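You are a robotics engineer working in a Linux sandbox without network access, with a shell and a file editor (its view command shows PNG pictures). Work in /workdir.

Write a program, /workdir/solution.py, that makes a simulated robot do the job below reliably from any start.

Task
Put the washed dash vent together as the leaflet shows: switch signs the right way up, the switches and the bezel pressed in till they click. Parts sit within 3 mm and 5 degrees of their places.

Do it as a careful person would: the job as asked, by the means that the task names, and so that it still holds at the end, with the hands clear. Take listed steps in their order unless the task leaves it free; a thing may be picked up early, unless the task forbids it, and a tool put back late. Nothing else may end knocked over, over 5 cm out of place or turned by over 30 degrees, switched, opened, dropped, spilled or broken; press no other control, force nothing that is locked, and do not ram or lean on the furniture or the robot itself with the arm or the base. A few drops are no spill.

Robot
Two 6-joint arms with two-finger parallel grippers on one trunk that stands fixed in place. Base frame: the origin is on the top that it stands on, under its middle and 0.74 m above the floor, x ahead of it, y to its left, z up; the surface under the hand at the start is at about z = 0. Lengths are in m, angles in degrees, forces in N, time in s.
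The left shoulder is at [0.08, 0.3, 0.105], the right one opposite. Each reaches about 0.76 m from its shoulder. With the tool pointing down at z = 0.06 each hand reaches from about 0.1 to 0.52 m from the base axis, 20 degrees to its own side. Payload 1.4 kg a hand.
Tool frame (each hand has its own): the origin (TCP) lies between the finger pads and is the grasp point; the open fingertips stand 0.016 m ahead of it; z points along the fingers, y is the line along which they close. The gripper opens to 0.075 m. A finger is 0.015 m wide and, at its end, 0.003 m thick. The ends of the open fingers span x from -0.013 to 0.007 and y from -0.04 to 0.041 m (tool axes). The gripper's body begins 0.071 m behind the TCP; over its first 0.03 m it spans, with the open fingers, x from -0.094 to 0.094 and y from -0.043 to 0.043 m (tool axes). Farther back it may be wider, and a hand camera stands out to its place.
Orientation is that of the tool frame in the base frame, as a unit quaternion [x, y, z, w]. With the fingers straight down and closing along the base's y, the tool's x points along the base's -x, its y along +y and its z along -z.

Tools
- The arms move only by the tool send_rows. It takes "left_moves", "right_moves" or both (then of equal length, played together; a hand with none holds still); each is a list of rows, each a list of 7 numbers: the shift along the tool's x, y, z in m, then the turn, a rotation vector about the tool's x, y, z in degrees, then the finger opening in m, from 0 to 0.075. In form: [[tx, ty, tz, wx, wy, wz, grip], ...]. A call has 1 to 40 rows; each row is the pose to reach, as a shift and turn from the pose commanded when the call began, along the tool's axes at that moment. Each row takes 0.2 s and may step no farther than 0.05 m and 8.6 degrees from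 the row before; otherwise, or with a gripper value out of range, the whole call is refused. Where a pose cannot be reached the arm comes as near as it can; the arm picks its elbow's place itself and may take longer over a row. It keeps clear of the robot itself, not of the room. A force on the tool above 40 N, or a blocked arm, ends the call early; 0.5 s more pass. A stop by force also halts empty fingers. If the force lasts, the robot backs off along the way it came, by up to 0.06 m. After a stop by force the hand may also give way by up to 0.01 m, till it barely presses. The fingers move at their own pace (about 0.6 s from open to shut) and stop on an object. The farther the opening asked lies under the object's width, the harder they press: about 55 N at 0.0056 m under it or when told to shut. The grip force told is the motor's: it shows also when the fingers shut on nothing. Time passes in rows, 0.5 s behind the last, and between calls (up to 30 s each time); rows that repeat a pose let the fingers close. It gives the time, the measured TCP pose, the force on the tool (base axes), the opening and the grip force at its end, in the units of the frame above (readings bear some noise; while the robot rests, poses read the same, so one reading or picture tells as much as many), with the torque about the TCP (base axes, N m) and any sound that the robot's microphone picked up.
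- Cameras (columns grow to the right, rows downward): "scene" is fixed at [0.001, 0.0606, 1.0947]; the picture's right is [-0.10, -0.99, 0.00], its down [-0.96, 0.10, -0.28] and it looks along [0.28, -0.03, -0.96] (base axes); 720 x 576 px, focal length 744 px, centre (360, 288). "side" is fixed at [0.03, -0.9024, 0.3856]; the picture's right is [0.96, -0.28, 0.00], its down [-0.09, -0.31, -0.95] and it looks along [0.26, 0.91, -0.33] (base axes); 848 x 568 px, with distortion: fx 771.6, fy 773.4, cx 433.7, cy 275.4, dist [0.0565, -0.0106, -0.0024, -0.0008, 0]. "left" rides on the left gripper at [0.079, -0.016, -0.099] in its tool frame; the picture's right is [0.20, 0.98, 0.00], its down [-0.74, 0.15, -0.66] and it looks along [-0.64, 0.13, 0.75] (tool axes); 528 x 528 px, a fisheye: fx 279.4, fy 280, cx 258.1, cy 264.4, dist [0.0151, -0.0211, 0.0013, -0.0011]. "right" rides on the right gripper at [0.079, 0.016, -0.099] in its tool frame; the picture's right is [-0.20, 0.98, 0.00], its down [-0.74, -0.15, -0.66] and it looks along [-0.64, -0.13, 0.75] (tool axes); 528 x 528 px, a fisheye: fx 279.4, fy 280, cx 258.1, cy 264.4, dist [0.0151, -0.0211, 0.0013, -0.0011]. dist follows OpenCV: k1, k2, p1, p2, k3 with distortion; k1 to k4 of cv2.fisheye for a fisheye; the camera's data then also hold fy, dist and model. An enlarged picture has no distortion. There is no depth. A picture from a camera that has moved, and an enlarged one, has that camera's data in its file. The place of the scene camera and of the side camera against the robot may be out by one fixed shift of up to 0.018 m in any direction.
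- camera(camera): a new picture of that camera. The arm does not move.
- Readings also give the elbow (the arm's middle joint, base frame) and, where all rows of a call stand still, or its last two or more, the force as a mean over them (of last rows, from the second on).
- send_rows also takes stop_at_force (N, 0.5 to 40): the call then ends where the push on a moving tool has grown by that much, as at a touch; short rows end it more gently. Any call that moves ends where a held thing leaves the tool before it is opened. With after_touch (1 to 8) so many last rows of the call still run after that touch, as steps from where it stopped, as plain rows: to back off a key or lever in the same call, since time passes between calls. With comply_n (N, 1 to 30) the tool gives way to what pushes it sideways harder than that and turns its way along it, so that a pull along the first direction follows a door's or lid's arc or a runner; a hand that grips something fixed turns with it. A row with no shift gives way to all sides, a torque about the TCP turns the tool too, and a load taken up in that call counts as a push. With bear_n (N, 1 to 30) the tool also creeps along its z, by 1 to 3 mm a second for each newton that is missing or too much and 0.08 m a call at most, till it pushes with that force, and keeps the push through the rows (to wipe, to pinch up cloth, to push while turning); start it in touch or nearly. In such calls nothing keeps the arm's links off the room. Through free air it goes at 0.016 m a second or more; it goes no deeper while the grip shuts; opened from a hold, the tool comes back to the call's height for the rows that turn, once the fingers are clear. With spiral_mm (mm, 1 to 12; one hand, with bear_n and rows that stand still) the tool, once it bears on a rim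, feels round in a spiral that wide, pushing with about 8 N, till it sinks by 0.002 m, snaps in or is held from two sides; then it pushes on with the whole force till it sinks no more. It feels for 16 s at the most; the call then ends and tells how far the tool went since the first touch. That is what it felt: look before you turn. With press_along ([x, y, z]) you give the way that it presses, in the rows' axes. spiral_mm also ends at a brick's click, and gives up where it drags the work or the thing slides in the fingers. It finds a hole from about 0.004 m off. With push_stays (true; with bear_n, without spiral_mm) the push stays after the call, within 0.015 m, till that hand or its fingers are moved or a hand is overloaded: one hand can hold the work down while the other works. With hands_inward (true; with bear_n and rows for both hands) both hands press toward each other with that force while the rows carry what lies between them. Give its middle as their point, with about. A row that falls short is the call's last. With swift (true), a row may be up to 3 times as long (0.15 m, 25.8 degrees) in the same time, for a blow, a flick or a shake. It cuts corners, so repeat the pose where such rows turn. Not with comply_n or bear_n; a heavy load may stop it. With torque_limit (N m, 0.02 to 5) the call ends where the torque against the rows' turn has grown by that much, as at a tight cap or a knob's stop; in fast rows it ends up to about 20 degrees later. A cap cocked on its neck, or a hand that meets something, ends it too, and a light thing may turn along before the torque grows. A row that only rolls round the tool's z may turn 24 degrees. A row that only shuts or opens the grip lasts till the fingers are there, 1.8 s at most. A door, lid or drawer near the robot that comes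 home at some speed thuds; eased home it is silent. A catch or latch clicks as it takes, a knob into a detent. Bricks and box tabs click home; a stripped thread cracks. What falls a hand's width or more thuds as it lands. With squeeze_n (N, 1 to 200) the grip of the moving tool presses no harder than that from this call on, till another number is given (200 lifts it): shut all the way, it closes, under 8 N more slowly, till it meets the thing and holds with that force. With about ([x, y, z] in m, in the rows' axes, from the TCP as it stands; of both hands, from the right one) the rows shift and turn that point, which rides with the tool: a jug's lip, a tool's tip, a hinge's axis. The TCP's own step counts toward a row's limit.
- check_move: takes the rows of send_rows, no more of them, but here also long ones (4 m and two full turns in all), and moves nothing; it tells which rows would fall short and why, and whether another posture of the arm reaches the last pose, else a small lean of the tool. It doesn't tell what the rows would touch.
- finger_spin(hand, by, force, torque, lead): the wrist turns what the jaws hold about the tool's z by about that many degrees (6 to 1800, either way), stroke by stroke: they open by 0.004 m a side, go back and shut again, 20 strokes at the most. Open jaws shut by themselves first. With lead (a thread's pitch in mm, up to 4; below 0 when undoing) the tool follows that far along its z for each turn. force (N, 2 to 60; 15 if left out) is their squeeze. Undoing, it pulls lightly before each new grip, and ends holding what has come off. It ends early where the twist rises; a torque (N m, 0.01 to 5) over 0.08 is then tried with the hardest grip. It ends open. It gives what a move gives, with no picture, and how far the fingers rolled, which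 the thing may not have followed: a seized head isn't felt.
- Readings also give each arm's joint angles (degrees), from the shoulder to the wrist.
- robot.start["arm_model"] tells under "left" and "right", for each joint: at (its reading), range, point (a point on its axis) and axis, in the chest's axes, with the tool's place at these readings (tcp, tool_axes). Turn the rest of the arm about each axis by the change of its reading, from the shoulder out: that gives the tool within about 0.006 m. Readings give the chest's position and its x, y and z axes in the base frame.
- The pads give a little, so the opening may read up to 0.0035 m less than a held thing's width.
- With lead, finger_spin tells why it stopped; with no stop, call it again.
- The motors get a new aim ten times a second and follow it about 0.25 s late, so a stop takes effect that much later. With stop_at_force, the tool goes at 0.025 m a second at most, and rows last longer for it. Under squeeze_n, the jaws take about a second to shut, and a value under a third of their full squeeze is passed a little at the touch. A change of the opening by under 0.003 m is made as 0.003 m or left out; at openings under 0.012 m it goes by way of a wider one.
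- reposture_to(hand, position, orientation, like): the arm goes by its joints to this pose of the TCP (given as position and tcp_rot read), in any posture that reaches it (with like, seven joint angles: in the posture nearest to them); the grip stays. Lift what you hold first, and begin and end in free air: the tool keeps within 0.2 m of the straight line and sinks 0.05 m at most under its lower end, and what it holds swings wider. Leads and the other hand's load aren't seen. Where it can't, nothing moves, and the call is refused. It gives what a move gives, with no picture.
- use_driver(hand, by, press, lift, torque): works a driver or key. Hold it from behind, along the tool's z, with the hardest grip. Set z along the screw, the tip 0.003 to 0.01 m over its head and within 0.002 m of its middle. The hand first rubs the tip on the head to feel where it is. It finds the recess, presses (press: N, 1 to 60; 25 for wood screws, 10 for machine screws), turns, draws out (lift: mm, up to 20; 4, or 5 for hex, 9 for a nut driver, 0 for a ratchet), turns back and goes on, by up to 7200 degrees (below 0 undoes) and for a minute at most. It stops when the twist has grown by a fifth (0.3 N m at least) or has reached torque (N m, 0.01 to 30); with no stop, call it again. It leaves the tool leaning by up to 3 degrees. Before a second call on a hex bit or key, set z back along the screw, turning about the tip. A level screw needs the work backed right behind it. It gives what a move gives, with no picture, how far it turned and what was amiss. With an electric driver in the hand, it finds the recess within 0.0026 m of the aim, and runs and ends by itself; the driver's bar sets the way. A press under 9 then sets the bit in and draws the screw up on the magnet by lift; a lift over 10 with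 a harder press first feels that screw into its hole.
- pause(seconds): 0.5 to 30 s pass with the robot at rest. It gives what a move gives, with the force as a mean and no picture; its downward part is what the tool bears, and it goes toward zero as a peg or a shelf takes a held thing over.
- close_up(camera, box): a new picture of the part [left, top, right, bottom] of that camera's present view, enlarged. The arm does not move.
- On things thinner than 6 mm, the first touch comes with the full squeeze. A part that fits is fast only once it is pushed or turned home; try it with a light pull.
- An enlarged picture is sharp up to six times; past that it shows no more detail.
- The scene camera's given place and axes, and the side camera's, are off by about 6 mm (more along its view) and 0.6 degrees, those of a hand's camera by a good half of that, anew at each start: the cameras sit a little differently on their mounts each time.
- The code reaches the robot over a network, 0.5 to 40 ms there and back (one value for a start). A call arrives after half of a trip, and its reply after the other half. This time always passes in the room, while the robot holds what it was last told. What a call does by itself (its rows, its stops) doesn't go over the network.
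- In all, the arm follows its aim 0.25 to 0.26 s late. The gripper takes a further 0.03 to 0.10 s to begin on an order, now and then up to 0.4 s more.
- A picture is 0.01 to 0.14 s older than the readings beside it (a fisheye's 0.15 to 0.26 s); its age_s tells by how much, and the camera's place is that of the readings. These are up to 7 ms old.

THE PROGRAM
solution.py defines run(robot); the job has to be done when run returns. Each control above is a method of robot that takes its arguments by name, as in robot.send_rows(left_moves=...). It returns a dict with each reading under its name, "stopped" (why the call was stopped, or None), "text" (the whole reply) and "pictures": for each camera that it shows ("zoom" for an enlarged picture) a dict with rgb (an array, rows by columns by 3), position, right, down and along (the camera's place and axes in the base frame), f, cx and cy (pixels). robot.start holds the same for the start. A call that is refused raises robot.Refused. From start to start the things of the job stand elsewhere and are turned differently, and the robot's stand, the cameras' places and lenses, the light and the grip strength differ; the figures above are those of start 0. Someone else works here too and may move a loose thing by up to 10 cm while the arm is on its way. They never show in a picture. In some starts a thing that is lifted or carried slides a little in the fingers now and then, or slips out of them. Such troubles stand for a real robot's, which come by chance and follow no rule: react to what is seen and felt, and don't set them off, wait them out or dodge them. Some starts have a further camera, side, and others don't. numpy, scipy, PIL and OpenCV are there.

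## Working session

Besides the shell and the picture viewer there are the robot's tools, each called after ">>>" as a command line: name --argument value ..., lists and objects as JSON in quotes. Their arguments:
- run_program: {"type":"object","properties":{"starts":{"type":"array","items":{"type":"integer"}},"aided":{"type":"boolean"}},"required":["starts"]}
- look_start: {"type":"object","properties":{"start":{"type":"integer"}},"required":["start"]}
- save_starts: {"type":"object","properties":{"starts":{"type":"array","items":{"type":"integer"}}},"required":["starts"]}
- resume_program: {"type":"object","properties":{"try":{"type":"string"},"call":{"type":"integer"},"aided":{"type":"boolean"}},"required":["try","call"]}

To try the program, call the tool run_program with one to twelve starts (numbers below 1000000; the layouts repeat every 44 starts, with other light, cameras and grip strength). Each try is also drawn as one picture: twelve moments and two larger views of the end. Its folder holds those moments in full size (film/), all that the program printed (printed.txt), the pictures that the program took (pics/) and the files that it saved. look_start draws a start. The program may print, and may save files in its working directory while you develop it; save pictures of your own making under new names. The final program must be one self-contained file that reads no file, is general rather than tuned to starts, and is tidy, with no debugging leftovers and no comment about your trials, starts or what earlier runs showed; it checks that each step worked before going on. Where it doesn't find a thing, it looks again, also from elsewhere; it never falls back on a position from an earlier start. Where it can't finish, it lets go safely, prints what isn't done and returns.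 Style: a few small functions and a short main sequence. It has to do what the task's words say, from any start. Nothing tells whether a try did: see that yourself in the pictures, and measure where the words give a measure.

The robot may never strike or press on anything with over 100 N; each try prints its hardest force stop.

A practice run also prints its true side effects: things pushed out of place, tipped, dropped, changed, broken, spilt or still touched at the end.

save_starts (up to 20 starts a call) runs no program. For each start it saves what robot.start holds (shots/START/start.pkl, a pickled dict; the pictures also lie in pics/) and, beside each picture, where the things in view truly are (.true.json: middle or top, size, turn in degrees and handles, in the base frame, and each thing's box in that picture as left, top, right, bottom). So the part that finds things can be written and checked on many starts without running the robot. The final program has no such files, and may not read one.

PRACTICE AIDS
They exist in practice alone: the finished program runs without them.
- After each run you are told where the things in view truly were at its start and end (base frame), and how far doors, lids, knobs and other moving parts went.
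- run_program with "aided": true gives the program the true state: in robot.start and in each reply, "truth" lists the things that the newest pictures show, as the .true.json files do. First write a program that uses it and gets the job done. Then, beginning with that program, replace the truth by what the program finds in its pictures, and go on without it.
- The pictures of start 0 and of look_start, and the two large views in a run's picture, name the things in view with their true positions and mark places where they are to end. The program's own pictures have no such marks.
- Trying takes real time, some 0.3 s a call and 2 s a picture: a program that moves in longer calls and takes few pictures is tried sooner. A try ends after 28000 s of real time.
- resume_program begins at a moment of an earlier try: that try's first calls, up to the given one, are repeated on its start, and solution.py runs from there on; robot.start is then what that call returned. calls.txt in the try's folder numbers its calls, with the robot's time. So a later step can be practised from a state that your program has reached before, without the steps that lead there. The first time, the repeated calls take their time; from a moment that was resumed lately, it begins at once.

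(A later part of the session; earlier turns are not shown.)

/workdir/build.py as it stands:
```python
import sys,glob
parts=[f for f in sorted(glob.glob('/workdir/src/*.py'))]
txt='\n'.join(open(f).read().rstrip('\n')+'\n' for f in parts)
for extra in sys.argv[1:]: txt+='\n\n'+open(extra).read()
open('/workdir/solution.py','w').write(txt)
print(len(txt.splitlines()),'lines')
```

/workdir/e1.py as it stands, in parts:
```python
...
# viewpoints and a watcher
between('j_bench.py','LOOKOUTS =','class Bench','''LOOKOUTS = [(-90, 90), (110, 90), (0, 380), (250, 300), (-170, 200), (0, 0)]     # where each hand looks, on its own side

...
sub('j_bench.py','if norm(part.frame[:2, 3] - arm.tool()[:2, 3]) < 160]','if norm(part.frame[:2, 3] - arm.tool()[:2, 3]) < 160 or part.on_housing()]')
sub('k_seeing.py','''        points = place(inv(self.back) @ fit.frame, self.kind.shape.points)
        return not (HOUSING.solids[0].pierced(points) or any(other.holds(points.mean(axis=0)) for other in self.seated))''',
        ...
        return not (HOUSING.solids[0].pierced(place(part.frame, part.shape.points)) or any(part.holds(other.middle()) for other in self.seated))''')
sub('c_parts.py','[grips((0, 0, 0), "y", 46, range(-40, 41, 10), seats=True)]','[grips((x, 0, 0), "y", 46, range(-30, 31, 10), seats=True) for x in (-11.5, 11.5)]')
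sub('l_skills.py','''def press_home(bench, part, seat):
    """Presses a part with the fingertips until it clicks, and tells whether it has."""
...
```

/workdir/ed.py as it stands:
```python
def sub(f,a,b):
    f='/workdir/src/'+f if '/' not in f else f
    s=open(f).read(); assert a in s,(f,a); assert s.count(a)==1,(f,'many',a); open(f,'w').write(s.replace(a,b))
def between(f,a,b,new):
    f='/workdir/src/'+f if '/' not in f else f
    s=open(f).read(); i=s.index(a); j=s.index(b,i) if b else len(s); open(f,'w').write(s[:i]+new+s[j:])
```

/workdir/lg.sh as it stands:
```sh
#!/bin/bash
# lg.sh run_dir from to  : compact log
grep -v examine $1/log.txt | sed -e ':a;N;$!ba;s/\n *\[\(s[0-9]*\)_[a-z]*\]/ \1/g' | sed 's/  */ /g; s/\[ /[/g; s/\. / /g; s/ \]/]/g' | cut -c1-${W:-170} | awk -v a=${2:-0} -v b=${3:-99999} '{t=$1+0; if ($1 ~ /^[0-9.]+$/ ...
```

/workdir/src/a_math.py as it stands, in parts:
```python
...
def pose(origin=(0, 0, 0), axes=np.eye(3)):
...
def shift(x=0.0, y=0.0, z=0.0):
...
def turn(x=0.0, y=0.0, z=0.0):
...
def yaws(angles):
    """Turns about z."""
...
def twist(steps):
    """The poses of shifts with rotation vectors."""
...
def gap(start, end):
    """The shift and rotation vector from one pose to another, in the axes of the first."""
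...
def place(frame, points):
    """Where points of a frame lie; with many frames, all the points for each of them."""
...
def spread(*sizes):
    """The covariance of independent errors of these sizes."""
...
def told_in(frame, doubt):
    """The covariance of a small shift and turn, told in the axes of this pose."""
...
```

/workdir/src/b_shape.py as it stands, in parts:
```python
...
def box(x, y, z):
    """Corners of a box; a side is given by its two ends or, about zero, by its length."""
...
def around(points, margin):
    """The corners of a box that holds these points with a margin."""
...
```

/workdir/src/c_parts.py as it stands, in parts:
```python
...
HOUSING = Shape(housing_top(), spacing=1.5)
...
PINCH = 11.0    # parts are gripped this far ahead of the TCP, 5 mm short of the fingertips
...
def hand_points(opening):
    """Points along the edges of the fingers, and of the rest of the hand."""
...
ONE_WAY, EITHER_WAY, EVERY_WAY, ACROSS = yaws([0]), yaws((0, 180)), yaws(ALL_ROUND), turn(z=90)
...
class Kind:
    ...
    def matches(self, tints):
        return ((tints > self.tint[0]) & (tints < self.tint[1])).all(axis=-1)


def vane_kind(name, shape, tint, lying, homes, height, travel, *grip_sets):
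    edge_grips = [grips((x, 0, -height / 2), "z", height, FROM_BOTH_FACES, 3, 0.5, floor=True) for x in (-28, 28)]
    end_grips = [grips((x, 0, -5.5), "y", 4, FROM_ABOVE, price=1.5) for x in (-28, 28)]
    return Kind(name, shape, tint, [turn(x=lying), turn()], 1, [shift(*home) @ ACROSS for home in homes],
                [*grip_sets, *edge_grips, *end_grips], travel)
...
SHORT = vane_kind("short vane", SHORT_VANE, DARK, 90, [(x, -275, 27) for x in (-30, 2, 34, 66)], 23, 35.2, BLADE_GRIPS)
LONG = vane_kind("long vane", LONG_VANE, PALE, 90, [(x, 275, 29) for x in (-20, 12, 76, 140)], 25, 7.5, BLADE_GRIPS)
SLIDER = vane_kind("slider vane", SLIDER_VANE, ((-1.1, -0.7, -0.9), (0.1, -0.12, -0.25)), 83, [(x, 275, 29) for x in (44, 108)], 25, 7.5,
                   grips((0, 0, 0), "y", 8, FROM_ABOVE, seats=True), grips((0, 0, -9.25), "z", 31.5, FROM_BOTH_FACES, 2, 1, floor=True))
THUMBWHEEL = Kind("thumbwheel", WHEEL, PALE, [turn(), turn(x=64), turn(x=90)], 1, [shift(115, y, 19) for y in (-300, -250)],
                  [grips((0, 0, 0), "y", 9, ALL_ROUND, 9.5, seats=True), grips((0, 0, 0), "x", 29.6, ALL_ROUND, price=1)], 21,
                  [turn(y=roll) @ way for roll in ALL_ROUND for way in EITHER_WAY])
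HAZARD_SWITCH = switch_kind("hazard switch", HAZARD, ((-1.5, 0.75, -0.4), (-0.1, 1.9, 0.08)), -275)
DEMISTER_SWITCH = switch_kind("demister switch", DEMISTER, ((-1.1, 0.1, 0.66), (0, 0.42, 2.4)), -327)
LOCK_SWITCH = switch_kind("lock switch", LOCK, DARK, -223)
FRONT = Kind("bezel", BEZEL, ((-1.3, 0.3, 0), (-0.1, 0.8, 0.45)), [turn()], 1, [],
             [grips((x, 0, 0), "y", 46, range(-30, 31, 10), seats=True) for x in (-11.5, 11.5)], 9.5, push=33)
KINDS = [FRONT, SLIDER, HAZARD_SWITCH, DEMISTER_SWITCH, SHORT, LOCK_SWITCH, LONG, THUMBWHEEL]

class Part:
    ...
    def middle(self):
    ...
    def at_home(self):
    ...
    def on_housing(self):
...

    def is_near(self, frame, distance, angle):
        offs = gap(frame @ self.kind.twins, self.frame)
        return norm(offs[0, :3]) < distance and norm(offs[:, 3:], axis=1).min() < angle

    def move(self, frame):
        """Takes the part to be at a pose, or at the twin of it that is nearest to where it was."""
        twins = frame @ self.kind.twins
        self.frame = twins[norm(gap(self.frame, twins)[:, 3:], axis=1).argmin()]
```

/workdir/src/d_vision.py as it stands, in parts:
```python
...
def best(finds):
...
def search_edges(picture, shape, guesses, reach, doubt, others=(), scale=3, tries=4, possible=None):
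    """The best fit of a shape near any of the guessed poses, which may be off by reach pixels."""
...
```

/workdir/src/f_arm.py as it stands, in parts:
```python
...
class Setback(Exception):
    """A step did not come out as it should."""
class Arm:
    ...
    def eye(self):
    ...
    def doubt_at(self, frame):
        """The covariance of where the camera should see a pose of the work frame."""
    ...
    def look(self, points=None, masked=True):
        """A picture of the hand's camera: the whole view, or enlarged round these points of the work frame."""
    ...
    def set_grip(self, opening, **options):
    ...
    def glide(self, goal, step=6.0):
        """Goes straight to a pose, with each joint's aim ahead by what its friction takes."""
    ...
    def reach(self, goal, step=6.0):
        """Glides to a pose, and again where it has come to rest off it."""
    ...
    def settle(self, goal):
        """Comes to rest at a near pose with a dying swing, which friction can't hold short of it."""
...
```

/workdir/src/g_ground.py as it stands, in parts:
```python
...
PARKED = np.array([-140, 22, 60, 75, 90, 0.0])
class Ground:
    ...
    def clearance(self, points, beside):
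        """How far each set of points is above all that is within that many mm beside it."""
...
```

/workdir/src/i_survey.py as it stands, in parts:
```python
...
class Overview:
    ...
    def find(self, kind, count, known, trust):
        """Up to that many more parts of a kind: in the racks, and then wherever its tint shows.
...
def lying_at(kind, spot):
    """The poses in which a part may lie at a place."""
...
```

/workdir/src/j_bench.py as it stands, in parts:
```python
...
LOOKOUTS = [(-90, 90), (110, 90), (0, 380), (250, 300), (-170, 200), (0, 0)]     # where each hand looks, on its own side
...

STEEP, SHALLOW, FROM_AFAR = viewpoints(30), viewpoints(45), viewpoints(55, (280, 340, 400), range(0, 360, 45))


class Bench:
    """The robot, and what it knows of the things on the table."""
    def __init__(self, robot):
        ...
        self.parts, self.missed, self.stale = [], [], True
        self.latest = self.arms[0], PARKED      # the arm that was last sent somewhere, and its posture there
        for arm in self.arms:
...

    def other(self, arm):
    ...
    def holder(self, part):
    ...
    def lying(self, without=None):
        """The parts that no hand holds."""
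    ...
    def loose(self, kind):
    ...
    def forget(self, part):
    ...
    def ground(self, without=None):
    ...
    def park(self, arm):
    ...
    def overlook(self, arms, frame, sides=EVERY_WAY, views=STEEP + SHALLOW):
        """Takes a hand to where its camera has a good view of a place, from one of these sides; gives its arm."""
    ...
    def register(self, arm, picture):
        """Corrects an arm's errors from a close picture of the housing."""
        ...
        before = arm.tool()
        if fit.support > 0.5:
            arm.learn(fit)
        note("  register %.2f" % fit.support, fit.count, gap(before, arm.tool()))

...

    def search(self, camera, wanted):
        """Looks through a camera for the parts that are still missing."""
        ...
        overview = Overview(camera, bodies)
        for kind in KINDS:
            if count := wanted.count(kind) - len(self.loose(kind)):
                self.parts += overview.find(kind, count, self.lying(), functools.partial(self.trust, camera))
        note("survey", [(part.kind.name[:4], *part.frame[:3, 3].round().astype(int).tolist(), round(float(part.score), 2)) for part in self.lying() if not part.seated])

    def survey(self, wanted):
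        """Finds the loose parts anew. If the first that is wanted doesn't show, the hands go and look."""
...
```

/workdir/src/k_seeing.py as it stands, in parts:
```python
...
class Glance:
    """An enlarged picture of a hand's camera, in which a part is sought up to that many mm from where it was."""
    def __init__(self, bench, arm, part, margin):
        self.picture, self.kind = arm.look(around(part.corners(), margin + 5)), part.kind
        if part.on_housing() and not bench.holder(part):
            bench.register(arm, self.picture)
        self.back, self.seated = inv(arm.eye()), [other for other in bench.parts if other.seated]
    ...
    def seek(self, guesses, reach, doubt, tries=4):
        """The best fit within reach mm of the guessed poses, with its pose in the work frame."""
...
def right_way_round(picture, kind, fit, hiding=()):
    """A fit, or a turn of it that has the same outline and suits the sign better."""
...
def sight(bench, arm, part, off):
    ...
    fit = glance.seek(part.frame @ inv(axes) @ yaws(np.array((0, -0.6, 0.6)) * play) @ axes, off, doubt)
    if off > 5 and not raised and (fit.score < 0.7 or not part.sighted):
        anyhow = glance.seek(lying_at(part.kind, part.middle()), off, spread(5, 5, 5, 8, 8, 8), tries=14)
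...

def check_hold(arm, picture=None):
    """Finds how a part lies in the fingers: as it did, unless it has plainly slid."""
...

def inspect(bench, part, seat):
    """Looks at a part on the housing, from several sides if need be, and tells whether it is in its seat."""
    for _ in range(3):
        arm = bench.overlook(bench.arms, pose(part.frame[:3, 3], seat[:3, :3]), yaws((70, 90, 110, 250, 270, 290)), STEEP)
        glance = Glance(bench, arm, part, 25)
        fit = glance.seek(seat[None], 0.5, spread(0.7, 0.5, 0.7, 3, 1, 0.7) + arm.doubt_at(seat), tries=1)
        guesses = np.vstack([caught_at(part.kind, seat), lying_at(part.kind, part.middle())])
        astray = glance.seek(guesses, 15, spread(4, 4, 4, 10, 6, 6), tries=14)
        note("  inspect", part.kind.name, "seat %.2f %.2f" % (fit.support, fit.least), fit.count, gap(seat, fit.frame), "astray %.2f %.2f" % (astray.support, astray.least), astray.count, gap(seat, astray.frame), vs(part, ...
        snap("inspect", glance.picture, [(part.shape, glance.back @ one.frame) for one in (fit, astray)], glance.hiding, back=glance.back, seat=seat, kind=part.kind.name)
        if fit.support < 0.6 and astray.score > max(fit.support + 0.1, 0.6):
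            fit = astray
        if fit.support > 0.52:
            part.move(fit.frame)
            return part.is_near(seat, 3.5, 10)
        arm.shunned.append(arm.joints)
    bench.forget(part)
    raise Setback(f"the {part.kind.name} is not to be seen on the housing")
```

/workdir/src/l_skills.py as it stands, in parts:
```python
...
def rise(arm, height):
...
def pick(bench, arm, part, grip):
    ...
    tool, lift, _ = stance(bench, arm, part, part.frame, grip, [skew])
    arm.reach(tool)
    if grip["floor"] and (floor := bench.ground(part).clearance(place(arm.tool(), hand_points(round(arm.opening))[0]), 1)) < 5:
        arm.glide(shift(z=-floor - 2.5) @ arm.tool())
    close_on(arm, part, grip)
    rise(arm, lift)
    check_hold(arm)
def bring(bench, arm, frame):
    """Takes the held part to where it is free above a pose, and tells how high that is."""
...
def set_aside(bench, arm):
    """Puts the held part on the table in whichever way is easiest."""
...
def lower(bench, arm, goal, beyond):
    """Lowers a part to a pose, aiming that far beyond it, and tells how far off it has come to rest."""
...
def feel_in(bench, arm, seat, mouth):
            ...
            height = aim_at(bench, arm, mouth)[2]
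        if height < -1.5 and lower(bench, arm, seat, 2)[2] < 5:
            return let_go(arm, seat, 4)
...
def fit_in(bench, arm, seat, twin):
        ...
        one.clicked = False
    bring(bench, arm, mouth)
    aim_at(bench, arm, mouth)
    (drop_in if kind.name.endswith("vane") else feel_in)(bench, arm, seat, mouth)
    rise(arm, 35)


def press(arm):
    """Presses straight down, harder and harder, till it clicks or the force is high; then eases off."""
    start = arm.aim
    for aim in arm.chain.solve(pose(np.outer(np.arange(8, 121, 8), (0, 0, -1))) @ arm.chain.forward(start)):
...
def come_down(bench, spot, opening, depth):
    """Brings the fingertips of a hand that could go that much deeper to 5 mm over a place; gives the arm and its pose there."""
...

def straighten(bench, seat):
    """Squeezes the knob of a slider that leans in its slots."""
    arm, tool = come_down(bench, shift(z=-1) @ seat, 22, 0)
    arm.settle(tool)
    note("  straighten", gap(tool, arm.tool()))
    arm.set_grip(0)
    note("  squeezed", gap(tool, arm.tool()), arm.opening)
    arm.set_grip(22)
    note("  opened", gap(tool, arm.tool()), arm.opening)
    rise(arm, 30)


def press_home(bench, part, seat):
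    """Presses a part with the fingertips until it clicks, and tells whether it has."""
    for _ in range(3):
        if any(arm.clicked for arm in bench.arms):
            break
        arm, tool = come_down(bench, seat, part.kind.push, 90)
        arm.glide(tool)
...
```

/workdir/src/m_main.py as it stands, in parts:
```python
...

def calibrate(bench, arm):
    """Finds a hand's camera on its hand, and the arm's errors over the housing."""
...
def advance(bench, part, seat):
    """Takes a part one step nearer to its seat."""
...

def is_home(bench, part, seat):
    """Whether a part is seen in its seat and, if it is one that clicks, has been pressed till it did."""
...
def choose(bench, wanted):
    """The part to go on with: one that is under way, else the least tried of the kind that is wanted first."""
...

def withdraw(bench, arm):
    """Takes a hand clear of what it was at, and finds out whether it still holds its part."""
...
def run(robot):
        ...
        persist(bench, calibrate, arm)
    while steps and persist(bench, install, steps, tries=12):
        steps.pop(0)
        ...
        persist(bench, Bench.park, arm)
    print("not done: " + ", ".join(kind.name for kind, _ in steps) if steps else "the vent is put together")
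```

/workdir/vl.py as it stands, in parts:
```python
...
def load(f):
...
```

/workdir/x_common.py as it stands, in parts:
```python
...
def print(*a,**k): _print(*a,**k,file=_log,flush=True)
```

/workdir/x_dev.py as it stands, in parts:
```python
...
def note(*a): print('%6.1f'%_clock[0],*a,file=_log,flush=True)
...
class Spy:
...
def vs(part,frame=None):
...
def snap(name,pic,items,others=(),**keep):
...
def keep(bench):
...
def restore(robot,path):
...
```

```bash
cd /workdir && cat > e2.py <<'E'
from ed import *
# kinds
sub('c_parts.py','''        return ((tints > self.tint[0]) & (tints < self.tint[1])).all(axis=-1)
''','''        return ((tints > self.tint[0]) & (tints < self.tint[1])).all(axis=-1)

    def twin(self, frame, like):
        """That twin of a pose which is turned most like another pose."""
        twins = frame @ self.twins
        return twins[norm(gap(like, twins)[:, 3:], axis=1).argmin()]
''')
between('c_parts.py','    def is_near(self',None,'''    def is_near(self, frame, distance, angle):
        off = gap(self.kind.twin(frame, self.frame), self.frame)
        return norm(off[:3]) < distance and norm(off[3:]) < angle

    def move(self, frame):
        self.frame = self.kind.twin(frame, self.frame)
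''')
sub('c_parts.py','''KINDS = [FRONT, SLIDER, HAZARD_SWITCH, DEMISTER_SWITCH, SHORT, LOCK_SWITCH, LONG, THUMBWHEEL]''',
'''KINDS = {FRONT: 1, SLIDER: 2, HAZARD_SWITCH: 1, DEMISTER_SWITCH: 1, SHORT: 4, LOCK_SWITCH: 1, LONG: 4, THUMBWHEEL: 2}''')
sub('j_bench.py','def search(self, camera, wanted):','def search(self, camera):')
sub('j_bench.py','''        for kind in KINDS:
            if count := wanted.count(kind) - len(self.loose(kind)):
                self.parts += overview.find(kind, count, self.lying(), functools.partial(self.trust, camera))''',
'''        for kind, count in KINDS.items():
            if missing := count - sum(part.kind is kind for part in self.parts):
                self.parts += overview.find(kind, missing, self.lying(), functools.partial(self.trust, camera))''')
between('j_bench.py','    def survey(self',None,'''    def survey(self, kind):
        """Finds the loose parts anew. If none of this kind shows, the hands go and look."""
        for arm in self.arms:
            self.park(arm)
        self.parts, self.stale = [part for part in self.parts if part.seated], False
        self.search(self.scene)
        for (x, y), arm in itertools.product(LOOKOUTS, self.arms):
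            if self.loose(kind):
                return
            with contextlib.suppress(Setback):
                self.search(self.overlook([arm], shift(x, arm.sign * y, 40)))
        raise Setback(f"no {kind.name} is to be seen")
''')
sub('j_bench.py','        if fit.support > 0.5:\n','        if fit.support > 0.5 and fit.count > 40:\n')
sub('j_bench.py','''        self.latest = self.arms[0], PARKED ''','''        self.watcher = None     # the arm whose camera looks at a vane in the other hand
        self.latest = self.arms[0], PARKED ''')
# seeing
sub('k_seeing.py','if part.on_housing() and not bench.holder(part):\n            bench.register','if part.on_housing():\n            bench.register')
sub('k_seeing.py','(fit.score < 0.7 or not part.sighted)','(fit.support < 0.65 or fit.score < 0.7 and not part.at_home() or not part.sighted)')
between('k_seeing.py','def check_hold(','def inspect(','''def check_hold(arm, picture=None, hiding=(), widely=True):
    """Finds how a part lies in the fingers: as it did, unless it has plainly slid."""
    kind, back, play = arm.load.kind, inv(arm.mount), arm.play
    in_tool, pinched = inv(arm.hold["pose"]), shift(z=-PINCH) @ inv(arm.hold["pose"])
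    picture = picture or arm.look(around(place(arm.tool() @ in_tool, kind.shape.corners), 12))
    scale = picture.focal[0] / norm((back @ in_tool)[:3, 3])
    doubt = told_in(pinched, spread(play, 0.4, play, 1.2, 1.7 * play, 0.8))
    fit = search_edges(picture, kind.shape, [back @ in_tool], play * scale, doubt, hiding, 3 if play > 1 else 1, 2)
    if fit.score < 0.7 and widely:
        guesses = [back @ shift(z=PINCH) @ turn(y=slid) @ turn(x=lean) @ pinched for slid in range(-42, 43, 6) for lean in (0, 11, -11)]
        slid = search_edges(picture, kind.shape, guesses, 18 * scale, told_in(pinched, spread(6, 0.7, 6, 4, 5, 1.5)), hiding, tries=10)
        note("  hold wider %.2f %.2f" % (slid.support, slid.least), slid.count, "first %.2f %.2f" % (fit.support, fit.least))
        fit = slid if slid.score > max(fit.score + 0.15, 0.62) and slid.support > fit.support + 0.08 else fit
    fit = right_way_round(picture, kind, fit, hiding)
    found = kind.twin(arm.mount @ fit.frame, in_tool)
    note("  hold %.2f %.2f" % (fit.support, fit.least), fit.count, gap(np.eye(4), shift(z=-PINCH) @ found @ inv(pinched)), "op %.1f" % arm.opening, vs(arm.load, arm.eye() @ fit.frame))
    snap("hold", picture, [(kind.shape, fit.frame)], hiding, mount=arm.mount, taken=inv(in_tool), eye=arm.eye(), kind=kind.name)
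    if fit.score > 0.45:
        arm.hold["pose"], arm.play = inv(found), 0.4 if fit.score > 0.65 else play
        if norm(gap(in_tool, found)[3:]) > 25:
            raise Setback(f"the {kind.name} doesn't lie in the fingers as it should")


def check_across(bench, arm):
    """Has the watcher find how a vane has slid and tipped in the fingers, whose own camera sees it only edge-on."""
    part, pinch, pinched = arm.load, arm.tool() @ shift(z=PINCH), shift(z=-PINCH) @ inv(arm.hold["pose"])
    part.frame, glance = pinch @ pinched, None
    glance = Glance(bench, bench.watcher, part, 30)
    guesses = np.array([pinch @ turn(y=slid) @ pinched for slid in range(-24, 25, 4)])
    fit = glance.seek(guesses, 8, told_in(pinched, spread(4, 0.6, 4, 1.5, 4, 0.8)), tries=6)
    slid = gap(pinch, fit.frame @ inv(pinched)) * (1, 0, 1, 0, 1, 0)
    note("  across %.2f %.2f" % (fit.support, fit.least), fit.count, gap(pinch, fit.frame @ inv(pinched)), vs(part, fit.frame))
    snap("across", glance.picture, [(part.shape, glance.back @ fit.frame)], glance.hiding, back=glance.back, pinch=pinch, pinched=pinched, kind=part.kind.name)
    if fit.score > 0.55:
        arm.hold["pose"] = inv(shift(z=PINCH) @ twist(slid) @ pinched)


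def aim_at(bench, arm, goal):
    """Looks at the held part and the housing together; tells how far the part is from a pose."""
    corners = place(np.array([goal, arm.tool() @ inv(arm.hold["pose"])]), arm.load.shape.corners).reshape(-1, 3)
    picture = arm.look(around(np.vstack([corners, goal[:3, 3] + box(70, 70, 0)]), 8))
    bench.register(arm, picture)
    check_hold(arm, picture, [(HOUSING, inv(arm.eye()))], widely=not bench.watcher)
    if bench.watcher:
        check_across(bench, arm)
    note("  aim off", gap(goal, arm.tool() @ inv(arm.hold["pose"])))
    return gap(goal, arm.tool() @ inv(arm.hold["pose"]))


def caught_at(kind, seat):
    """Poses in which a part may be caught on its way into its seat."""
    return np.array([shift(z=up) @ seat @ turn(x=roll) @ turn(y=pitch) for up in np.arange(2, kind.travel + 12, 8)
                     for roll in (0, 12, -12, 28, -28) for pitch in (0, 6, -6, 14, -14, 24, -24)])


''')
sub('k_seeing.py','part.frame, glance = pinch @ pinched, None','part.frame = pinch @ pinched')
between('k_seeing.py','def inspect(',None,'''def inspect(bench, part, seat):
    """Looks at a part on the housing, from several sides if need be, and tells whether it is in its seat."""
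    for needed in (0.7, 0.6, 0.6, 0.5):
        arm = bench.overlook(bench.arms, pose(part.frame[:3, 3], seat[:3, :3]), BROADSIDE[2:-2], STEEP)
        glance = Glance(bench, arm, part, 25)
        fit = glance.seek(seat[None], 0.5, spread(0.7, 0.5, 0.7, 3, 1, 0.7) + arm.doubt_at(seat), tries=1)
        note("  inspect", part.kind.name, "seat %.2f %.2f" % (fit.support, fit.least), fit.count, gap(seat, fit.frame), vs(part, seat))
        snap("inspect", glance.picture, [(part.shape, glance.back @ fit.frame)], glance.hiding, back=glance.back, seat=seat, kind=part.kind.name)
        if fit.support < 0.6:
            astray = best(glance.seek(guesses, 15, spread(4, 4, 4, 10, 6, 6), tries=25)
                          for guesses in (caught_at(part.kind, seat), lying_at(part.kind, part.middle())))
            note("  astray %.2f %.2f" % (astray.support, astray.least), astray.count, gap(seat, astray.frame), vs(part, astray.frame))
            snap("astray", glance.picture, [(part.shape, glance.back @ astray.frame)], glance.hiding)
            fit = astray if astray.score > max(fit.support + 0.1, needed) else fit
        if fit.support > 0.52:
            part.move(fit.frame)
            return part.is_near(seat, 3.5, 10)
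        arm.shunned.append(arm.joints)
    bench.forget(part)
    raise Setback(f"the {part.kind.name} is not to be seen on the housing")
''')
sub('j_bench.py','''range(0, 360, 45))
''','''range(0, 360, 45))
BROADSIDE = yaws((45, 135, 70, 90, 110, 250, 270, 290, 225, 315))
''')
# skills
sub('l_skills.py','''    arm.reach(tool)
    if grip["floor"] and (floor := bench.ground(part).clearance(place(arm.tool(), hand_points(round(arm.opening))[0]), 1)) < 5:
''','''    arm.reach(tool)
    if norm(gap(tool, arm.tool())[:3]) > 6:
        raise Setback(f"the {arm.side} hand doesn't get to the {part.kind.name}")
    if grip["floor"] and (floor := bench.ground(part).clearance(place(arm.tool(), hand_points(round(arm.opening))[0]), 1)) < 11:
''')
sub('l_skills.py','lower(bench, arm, seat, 2)[2] < 5:','lower(bench, arm, seat, 2)[2] < max(5, arm.load.kind.travel / 2):')
sub('l_skills.py','''    bring(bench, arm, mouth)
    aim_at(bench, arm, mouth)
    (drop_in if kind.name.endswith("vane") else feel_in)(bench, arm, seat, mouth)
''','''    bring(bench, arm, mouth)
    bench.watcher = None
    if kind.name.endswith("vane"):
        with contextlib.suppress(Setback):
            bench.watcher = bench.overlook([bench.other(arm)], mouth, BROADSIDE, FROM_AFAR)
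        note("  watcher", bench.watcher and (bench.watcher.eye()[:3, 3], bench.watcher.joints))
    aim_at(bench, arm, mouth)
    (drop_in if kind.name.endswith("vane") else feel_in)(bench, arm, seat, mouth)
''')
between('l_skills.py','def straighten(',None,'''def straighten(bench, seat):
    """Squeezes the knob of a slider that leans in its slots."""
    arm, tool = come_down(bench, shift(z=0.5) @ seat, 22, 0)
    arm.settle(tool)
    note("  straighten", gap(tool, arm.tool()))
    for opening in (0, 22):
        arm.set_grip(opening)
    rise(arm, 30)


def press_home(bench, kind, seat):
    """Presses a part with the fingertips until it clicks; a next try is made in another posture."""
    arm, tool = come_down(bench, seat, kind.push, 90)
    arm.glide(tool)
    press(arm)
    rise(arm, 30)
    arm.shunned.append(bench.latest[1])
''')
# main
between('m_main.py','JOB = [','def calibrate','''SLIDERS = [(SLIDER, shift(0, y, 72.5) @ ACROSS) for y in (67, -67)]     # they tip easily, so they are looked at again
JOB = [*((SHORT, shift(0, y, 42.8)) for y in (86, 48, -48, -86)),
       *SLIDERS,
       *((LONG, shift(x, y, 72.5) @ ACROSS) for y in (67, -67) for x in (23, -23)),
       *((THUMBWHEEL, shift(0, y, 62)) for y in (131, -131)),
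       (HAZARD_SWITCH, shift(27, 0, 81)), (DEMISTER_SWITCH, shift(0, 0, 81)), (LOCK_SWITCH, shift(-27, 0, 81)),
       *SLIDERS, (FRONT, shift(z=75.5)), *SLIDERS]


''')
between('m_main.py','def is_home(','def withdraw(','''def choose(bench, kind, seat):
    """The part to go on with: one that is in this seat or under way, else the least tried of its kind."""
    for part in bench.parts:
        if part.kind is kind and (part.is_near(seat, 1, 1) if part.seated else bench.holder(part) or part.on_housing()):
            return part
    if bench.stale or not bench.loose(kind):
        bench.survey(kind)
    return min(bench.loose(kind), key=lambda part: (part.tries, -part.score))


def install(bench, kind, seat):
    """Sees to it that a part of this kind sits upright in this seat and, if it is one that clicks, has clicked."""
    part = choose(bench, kind, seat)
    part.seated, part.tries = False, part.tries + 1
    if part.tries % 4 == 0 and bench.holder(part):
        set_aside(bench, bench.holder(part))
    for _ in range(8):
        if bench.holder(part) or not part.on_housing() or not inspect(bench, part, seat):
            advance(bench, part, seat)
        elif kind is SLIDER and not part.is_near(seat, 3.5, 3):
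            straighten(bench, seat)
        elif kind.push is not None and not any(arm.clicked for arm in bench.arms):
            press_home(bench, kind, seat)
        else:
            part.frame, part.seated = seat, True
            return
    raise Setback(f"the {kind.name} doesn't get to its place")


''')
sub('m_main.py','persist(bench, install, steps, tries=12)','persist(bench, install, *steps[0], tries=12)')
sub('m_main.py','''    print("not done: " + ", ".join(kind.name for kind, _ in steps) if steps else "the vent is put together")''',
'''    missing = [kind.name for kind, count in KINDS.items() if sum(part.kind is kind and part.seated for part in bench.parts) < count]
    print("not done: " + ", ".join(missing) if missing else "the vent is put together")''')
E
python3 e2.py && cat > x_r1.py <<'E'
_run=run; _persist=persist
def persist(bench,action,*a,**k):
    r=_persist(bench,action,*a,**k)
    if action is install: note('done' if r else 'FAILED',a[0].name,a[1][:2,3],'real %.0f'%(time.time()-_t0)); keep(bench)
    return r
def run(robot): _run(Spy(robot))
E
cat > mkres.py <<'E'
# mkres.py RUN STATE first [last]: a build that goes on from a saved state with JOB[first:last]
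import sys,subprocess
run,state,first=sys.argv[1:4]; last=sys.argv[4] if len(sys.argv)>4 else ''
open('x_res.py','w').write('''
def run(robot):
    bench=restore(Spy(robot),'/workdir/runs/%s/state_%s.pkl'); bench.watcher=None
    for step in JOB[%s:%s]:
        if not persist(bench,install,*step,tries=4): break
    for arm in bench.arms: persist(bench,Bench.park,arm)
'''%(run,state,first,last))
subprocess.run('python3 build.py x_dev.py x_r1.py x_res.py',shell=True)
E
python3 mkres.py 029_start0 1046 15
```

```text
1957 lines
```

>>> resume_program --try "029_start0" --call 1046 --aided true

```text
start 0: the program ran to its end; ended at 1627 s after 85 calls; force stops 0; side effects: none; picture: runs/031_start0/film.png
truly, at the start (base frame, m): short vane middle [0.24, -0.245, 0.016], turned -90.0 degrees; short vane middle [0.272, -0.245, 0.016], turned -90.0 degrees; short vane middle [0.304, -0.245, 0.016], turned -90.0 degrees; short vane middle [0.336, -0.245, 0.016], turned -90.0 degrees; long vane middle [0.25, 0.305, 0.017], turned -90.0 degrees; long vane middle [0.282, 0.305, 0.017], turned -90.0 degrees; long vane middle [0.346, 0.305, 0.017], turned -90.0 degrees; long vane middle [0.41, 0.305, 0.017], turned -90.0 degrees; slider vane middle [0.045, 0.116, 0.004], turned 163.0 degrees; slider vane middle [0.512, 0.361, 0.004], turned -80.0 degrees; vent thumbwheel middle [0.184, -0.027, 0.015], turned -65.0 degrees; vent thumbwheel middle [0.125, -0.254, 0.015], turned -21.0 degrees; hazard switch middle [0.491, -0.252, 0.014], turned 159.0 degrees; demister switch middle [0.302, -0.417, 0.014], turned 41.0 degrees; lock switch middle [0.431, -0.153, 0.014], turned -171.0 degrees; vent bezel middle [0.412, 0.044, 0.009], turned -89.0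 degrees
truly, at the end (base frame, m): short vane middle [0.269, 0.116, 0.031], turned 180.0 degrees; short vane middle [0.27, 0.078, 0.031], turned 180.0 degrees; short vane middle [0.27, -0.018, 0.031], turned 0.0 degrees; short vane middle [0.269, -0.056, 0.031], turned 0.0 degrees; long vane middle [0.293, -0.037, 0.06], turned -90.0 degrees; long vane middle [0.247, -0.038, 0.06], turned -90.0 degrees; long vane middle [0.247, 0.097, 0.06], turned -90.0 degrees; long vane middle [0.293, 0.096, 0.06], turned -90.0 degrees; slider vane middle [0.27, 0.097, 0.063], turned 90.0 degrees; slider vane middle [0.27, -0.038, 0.063], turned 90.0 degrees; vent thumbwheel middle [0.27, 0.161, 0.062], turned 90.0 degrees; vent thumbwheel middle [0.27, -0.1, 0.062], turned 90.0 degrees; hazard switch middle [0.297, 0.03, 0.066], turned -90.0 degrees; demister switch middle [0.27, 0.03, 0.066], turned -90.0 degrees; lock switch middle [0.243, 0.03, 0.066], turned -90.0 degrees; vent bezel middle [0.27, 0.03, 0.066], turned -90.0 degrees
```

```bash
cd /workdir && W=200 ./lg.sh runs/031_start0 | grep -v "reach\|guises\|locate" | cut -c1-170
```

```text
1524.5 register 0.87 500 [-0 -0.1 0.1 -0 -0 0]
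1524.5 inspect slider vane seat 0.88 0.77 297 [0.2 0.2 -0.5 -0.6 0.1 -0] TRUE [0 67 63.] err [0 0 0.2] tilt 0/0 yaw 90 s001
1524.5 done slider vane [0 67.] real 1071
1524.5 state 1049
1526.9 register 0.88 500 [-0.2 0.1 0.3 -0 0 -0]
1526.9 inspect slider vane seat 0.82 0.69 301 [-0.4 -0.5 0.8 6.5 0 -0.1] TRUE [0 -68 63.] err [0 1 0.2] tilt 8/0 yaw 90 s002
1534.6 register 0.93 500 [-0.2 -0.3 0.3 0 0 0]
1540.8 straighten [1 -0.5 -0.1 0.1 0.1 0.2]
1548.5 register 0.86 500 [-0 -0.1 0.1 0 -0 0]
1548.5 inspect slider vane seat 0.86 0.79 299 [-0.5 -0.2 -0 -0.4 0.3 0] TRUE [0 -68 63.] err [0 1 0.2] tilt 0/0 yaw 90 s003
1548.5 done slider vane [0 -67.] real 1088
1548.5 state 1069
1551.1 sight any 0.93 0.91 first 0.92 0.90
1551.1 sight bezel 0.92 0.90 500 [-0.3 -0 0.1 -0 0 0.2] TRUE [142 14 9.] err [0.1 -0.2 -0.5] tilt 0/0 yaw -89 s004
1551.1 pick bezel left [142.1 13.8 17] width 46.0 tool z [1.8 0 -9.8] (0, 0)
1556.6 sight bezel 0.91 0.90 500 [0.2 -0.2 0.1 0.1 -0.1 -0.2] TRUE [142 14 9.] err [0.3 -0.4 -0.4] tilt 0/0 yaw -89 s005
1560.8 sight bezel 0.89 0.86 500 [-0.5 -0.2 -0.2 0 -0.1 -0] TRUE [142 14 9.] err [-0.2 -0.6 -0.5] tilt 0/0 yaw -89 s006
1564.1 closed 45.3 of 46.0
1566.6 hold 0.85 0.74 500 [-0.2 0 -0.7 0.2 -0.2 -0] op 45.3 TRUE [139 16 53.] err [-1.2 -0.5 0.3] tilt 1/0 yaw -89 s007
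1566.6 seat bezel left [0 0 85.] tool z [1.7 0 -9.9]
1569.3 register 0.82 458 [0.1 0 0.1 -0 0 -0]
1569.3 hold 0.75 0.72 500 [-0 0.1 -0 -0 0.2 0.1] op 45.3 TRUE [1 -2 97.] err [0.1 -0.6 -0.3] tilt 1/0 yaw -90 s008
1569.3 aim off [1.2 -2.6 20.2 0.1 0.8 -0.2]
1579.3 register 0.75 380 [0.8 -0.6 0.2 0.1 0.1 0.2]
1579.3 hold 0.84 0.81 500 [-0.4 0 -0.1 0 0.3 -0.1] op 45.3 TRUE [-1 -2 84.] err [0.4 0.4 -0.5] tilt 0/0 yaw -90 s009
1579.3 aim off [-0.5 -1.6 7 -0.2 0.5 0]
1581.4 register 0.57 275 [0.7 0.2 0.3 -0.1 0.1 0]
1581.4 hold 0.76 0.71 500 [-0.1 -0.1 0 -0 -0 -0.1] op 45.3 TRUE [0 0 70.] err [-0.5 0.2 -0.5] tilt 0/0 yaw -90 s010
1581.4 aim off [-0.4 0.2 -7 0.3 0.2 0.2]
1582.8 register 0.56 193 [0.7 -0.3 0.3 0 0.1 0]
1582.8 hold 0.77 0.74 500 [0 -0.1 0 -0.1 -0 -0] op 45.3 TRUE [0 0 68.] err [-0.9 -0.3 -1.3] tilt 0/0 yaw -90 s011
1582.8 aim off [-0.9 -0.3 -0.3 0.2 0.2 0.3]
1590.0 register 0.58 332 [-0.5 -0.2 0.7 0 -0 -0]
1590.0 inspect bezel seat 0.83 0.74 500 [-1.1 -0.7 -0.8 -0.4 0.4 0.2] TRUE [0 0 67.] err [0 0 0.] tilt 0/0 yaw -90 s012
1597.3 register 0.67 141 [0.3 1 1 -0.2 0.2 -0.1]
1602.8 press [1.5 -2.4 7.5] [0.6 -1.8 77]
1604.0 press [0.3 -1.6 12] [1.9 -1.3 76.8]
1605.2 press [0.6 -0.6 16.2] [1.5 -2 76.6]
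1606.3 press [-0.4 -0 18.8] [1.6 -1.8 76.5]
1607.4 CALL 1118 {} None | left joints allow a turn about the tool's z of: [180.0, -60.0] / heard: snap
1607.4 pressed True [-1.3 0.8 22.1] [0.9 -1.8 75.5]
1614.1 register 0.59 324 [-0.1 -0 0.1 -0 -0 0]
1614.1 inspect bezel seat 0.88 0.78 500 [-1.1 -0.8 -1.3 -0.2 0.5 0.3] TRUE [0 0 66.] err [0 0 1.] tilt 0/0 yaw -90 s013
1614.1 done bezel [0 0.] real 1145
1614.1 state 1124
1617.0 register 0.63 253 [0 0.8 0.2 0 0 0]
1617.0 inspect slider vane seat 0.86 0.74 275 [0.8 -0.2 -0.3 -0.6 -0 0.1] TRUE [0 67 63.] err [0 0 0.2] tilt 0/0 yaw 90 s014
1617.0 done slider vane [0 67.] real 1149
1617.0 state 1127
1619.2 register 0.51 299 [-0.2 -0.7 1.1 -0 -0.1 0]
1619.2 inspect slider vane seat 0.80 0.64 275 [-0.7 -0.5 0.5 -0.5 -0.1 0.2] TRUE [0 -68 63.] err [0 1 0.2] tilt 0/0 yaw 90 s015
1619.2 done slider vane [0 -67.] real 1152
1619.2 state 1130
```

View /workdir/runs/031_start0/film.png

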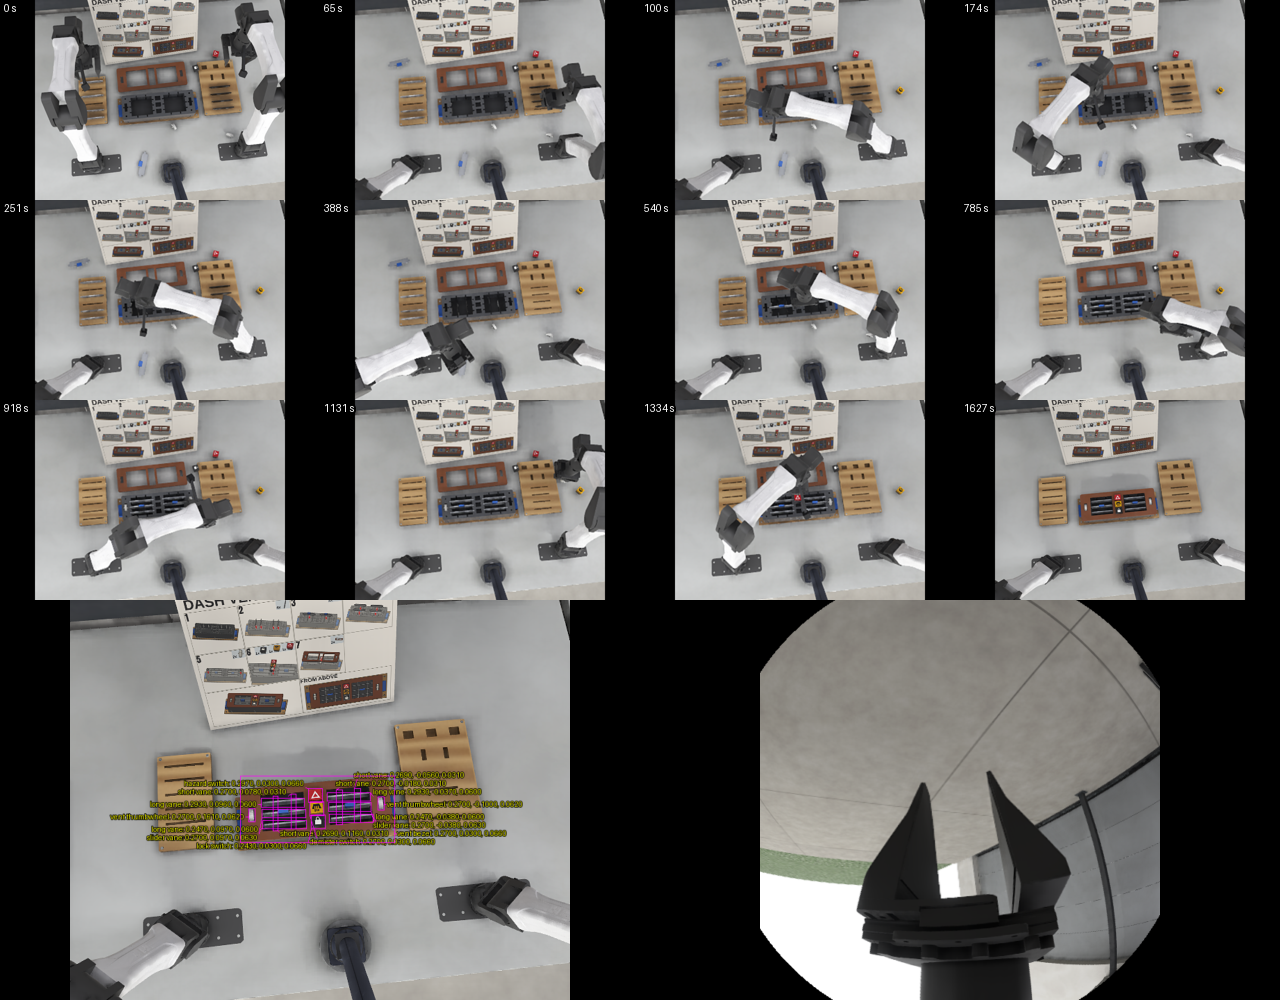

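```bash
cd /workdir && grep -h " register" runs/029_start*/log.txt | awk '{print int($3*20)/20}' | sort -n | uniq -c | tr '\n' ' '; python3 - <<'E'
from ed import *
sub('c_parts.py','9.5, push=33','9.5, push=36')
sub('j_bench.py','fit.support > 0.5 and fit.count > 40','fit.support > 0.6 and fit.count > 40')
E
python3 build.py x_dev.py x_r1.py
```

```text
      5 0       2 0.25       8 0.3      19 0.35      10 0.4       8 0.45      11 0.5      10 0.55      12 0.6       6 0.65       9 0.7      12 0.75      58 0.8     164 0.85     358 0.9     187 0.95 1949 lines
```

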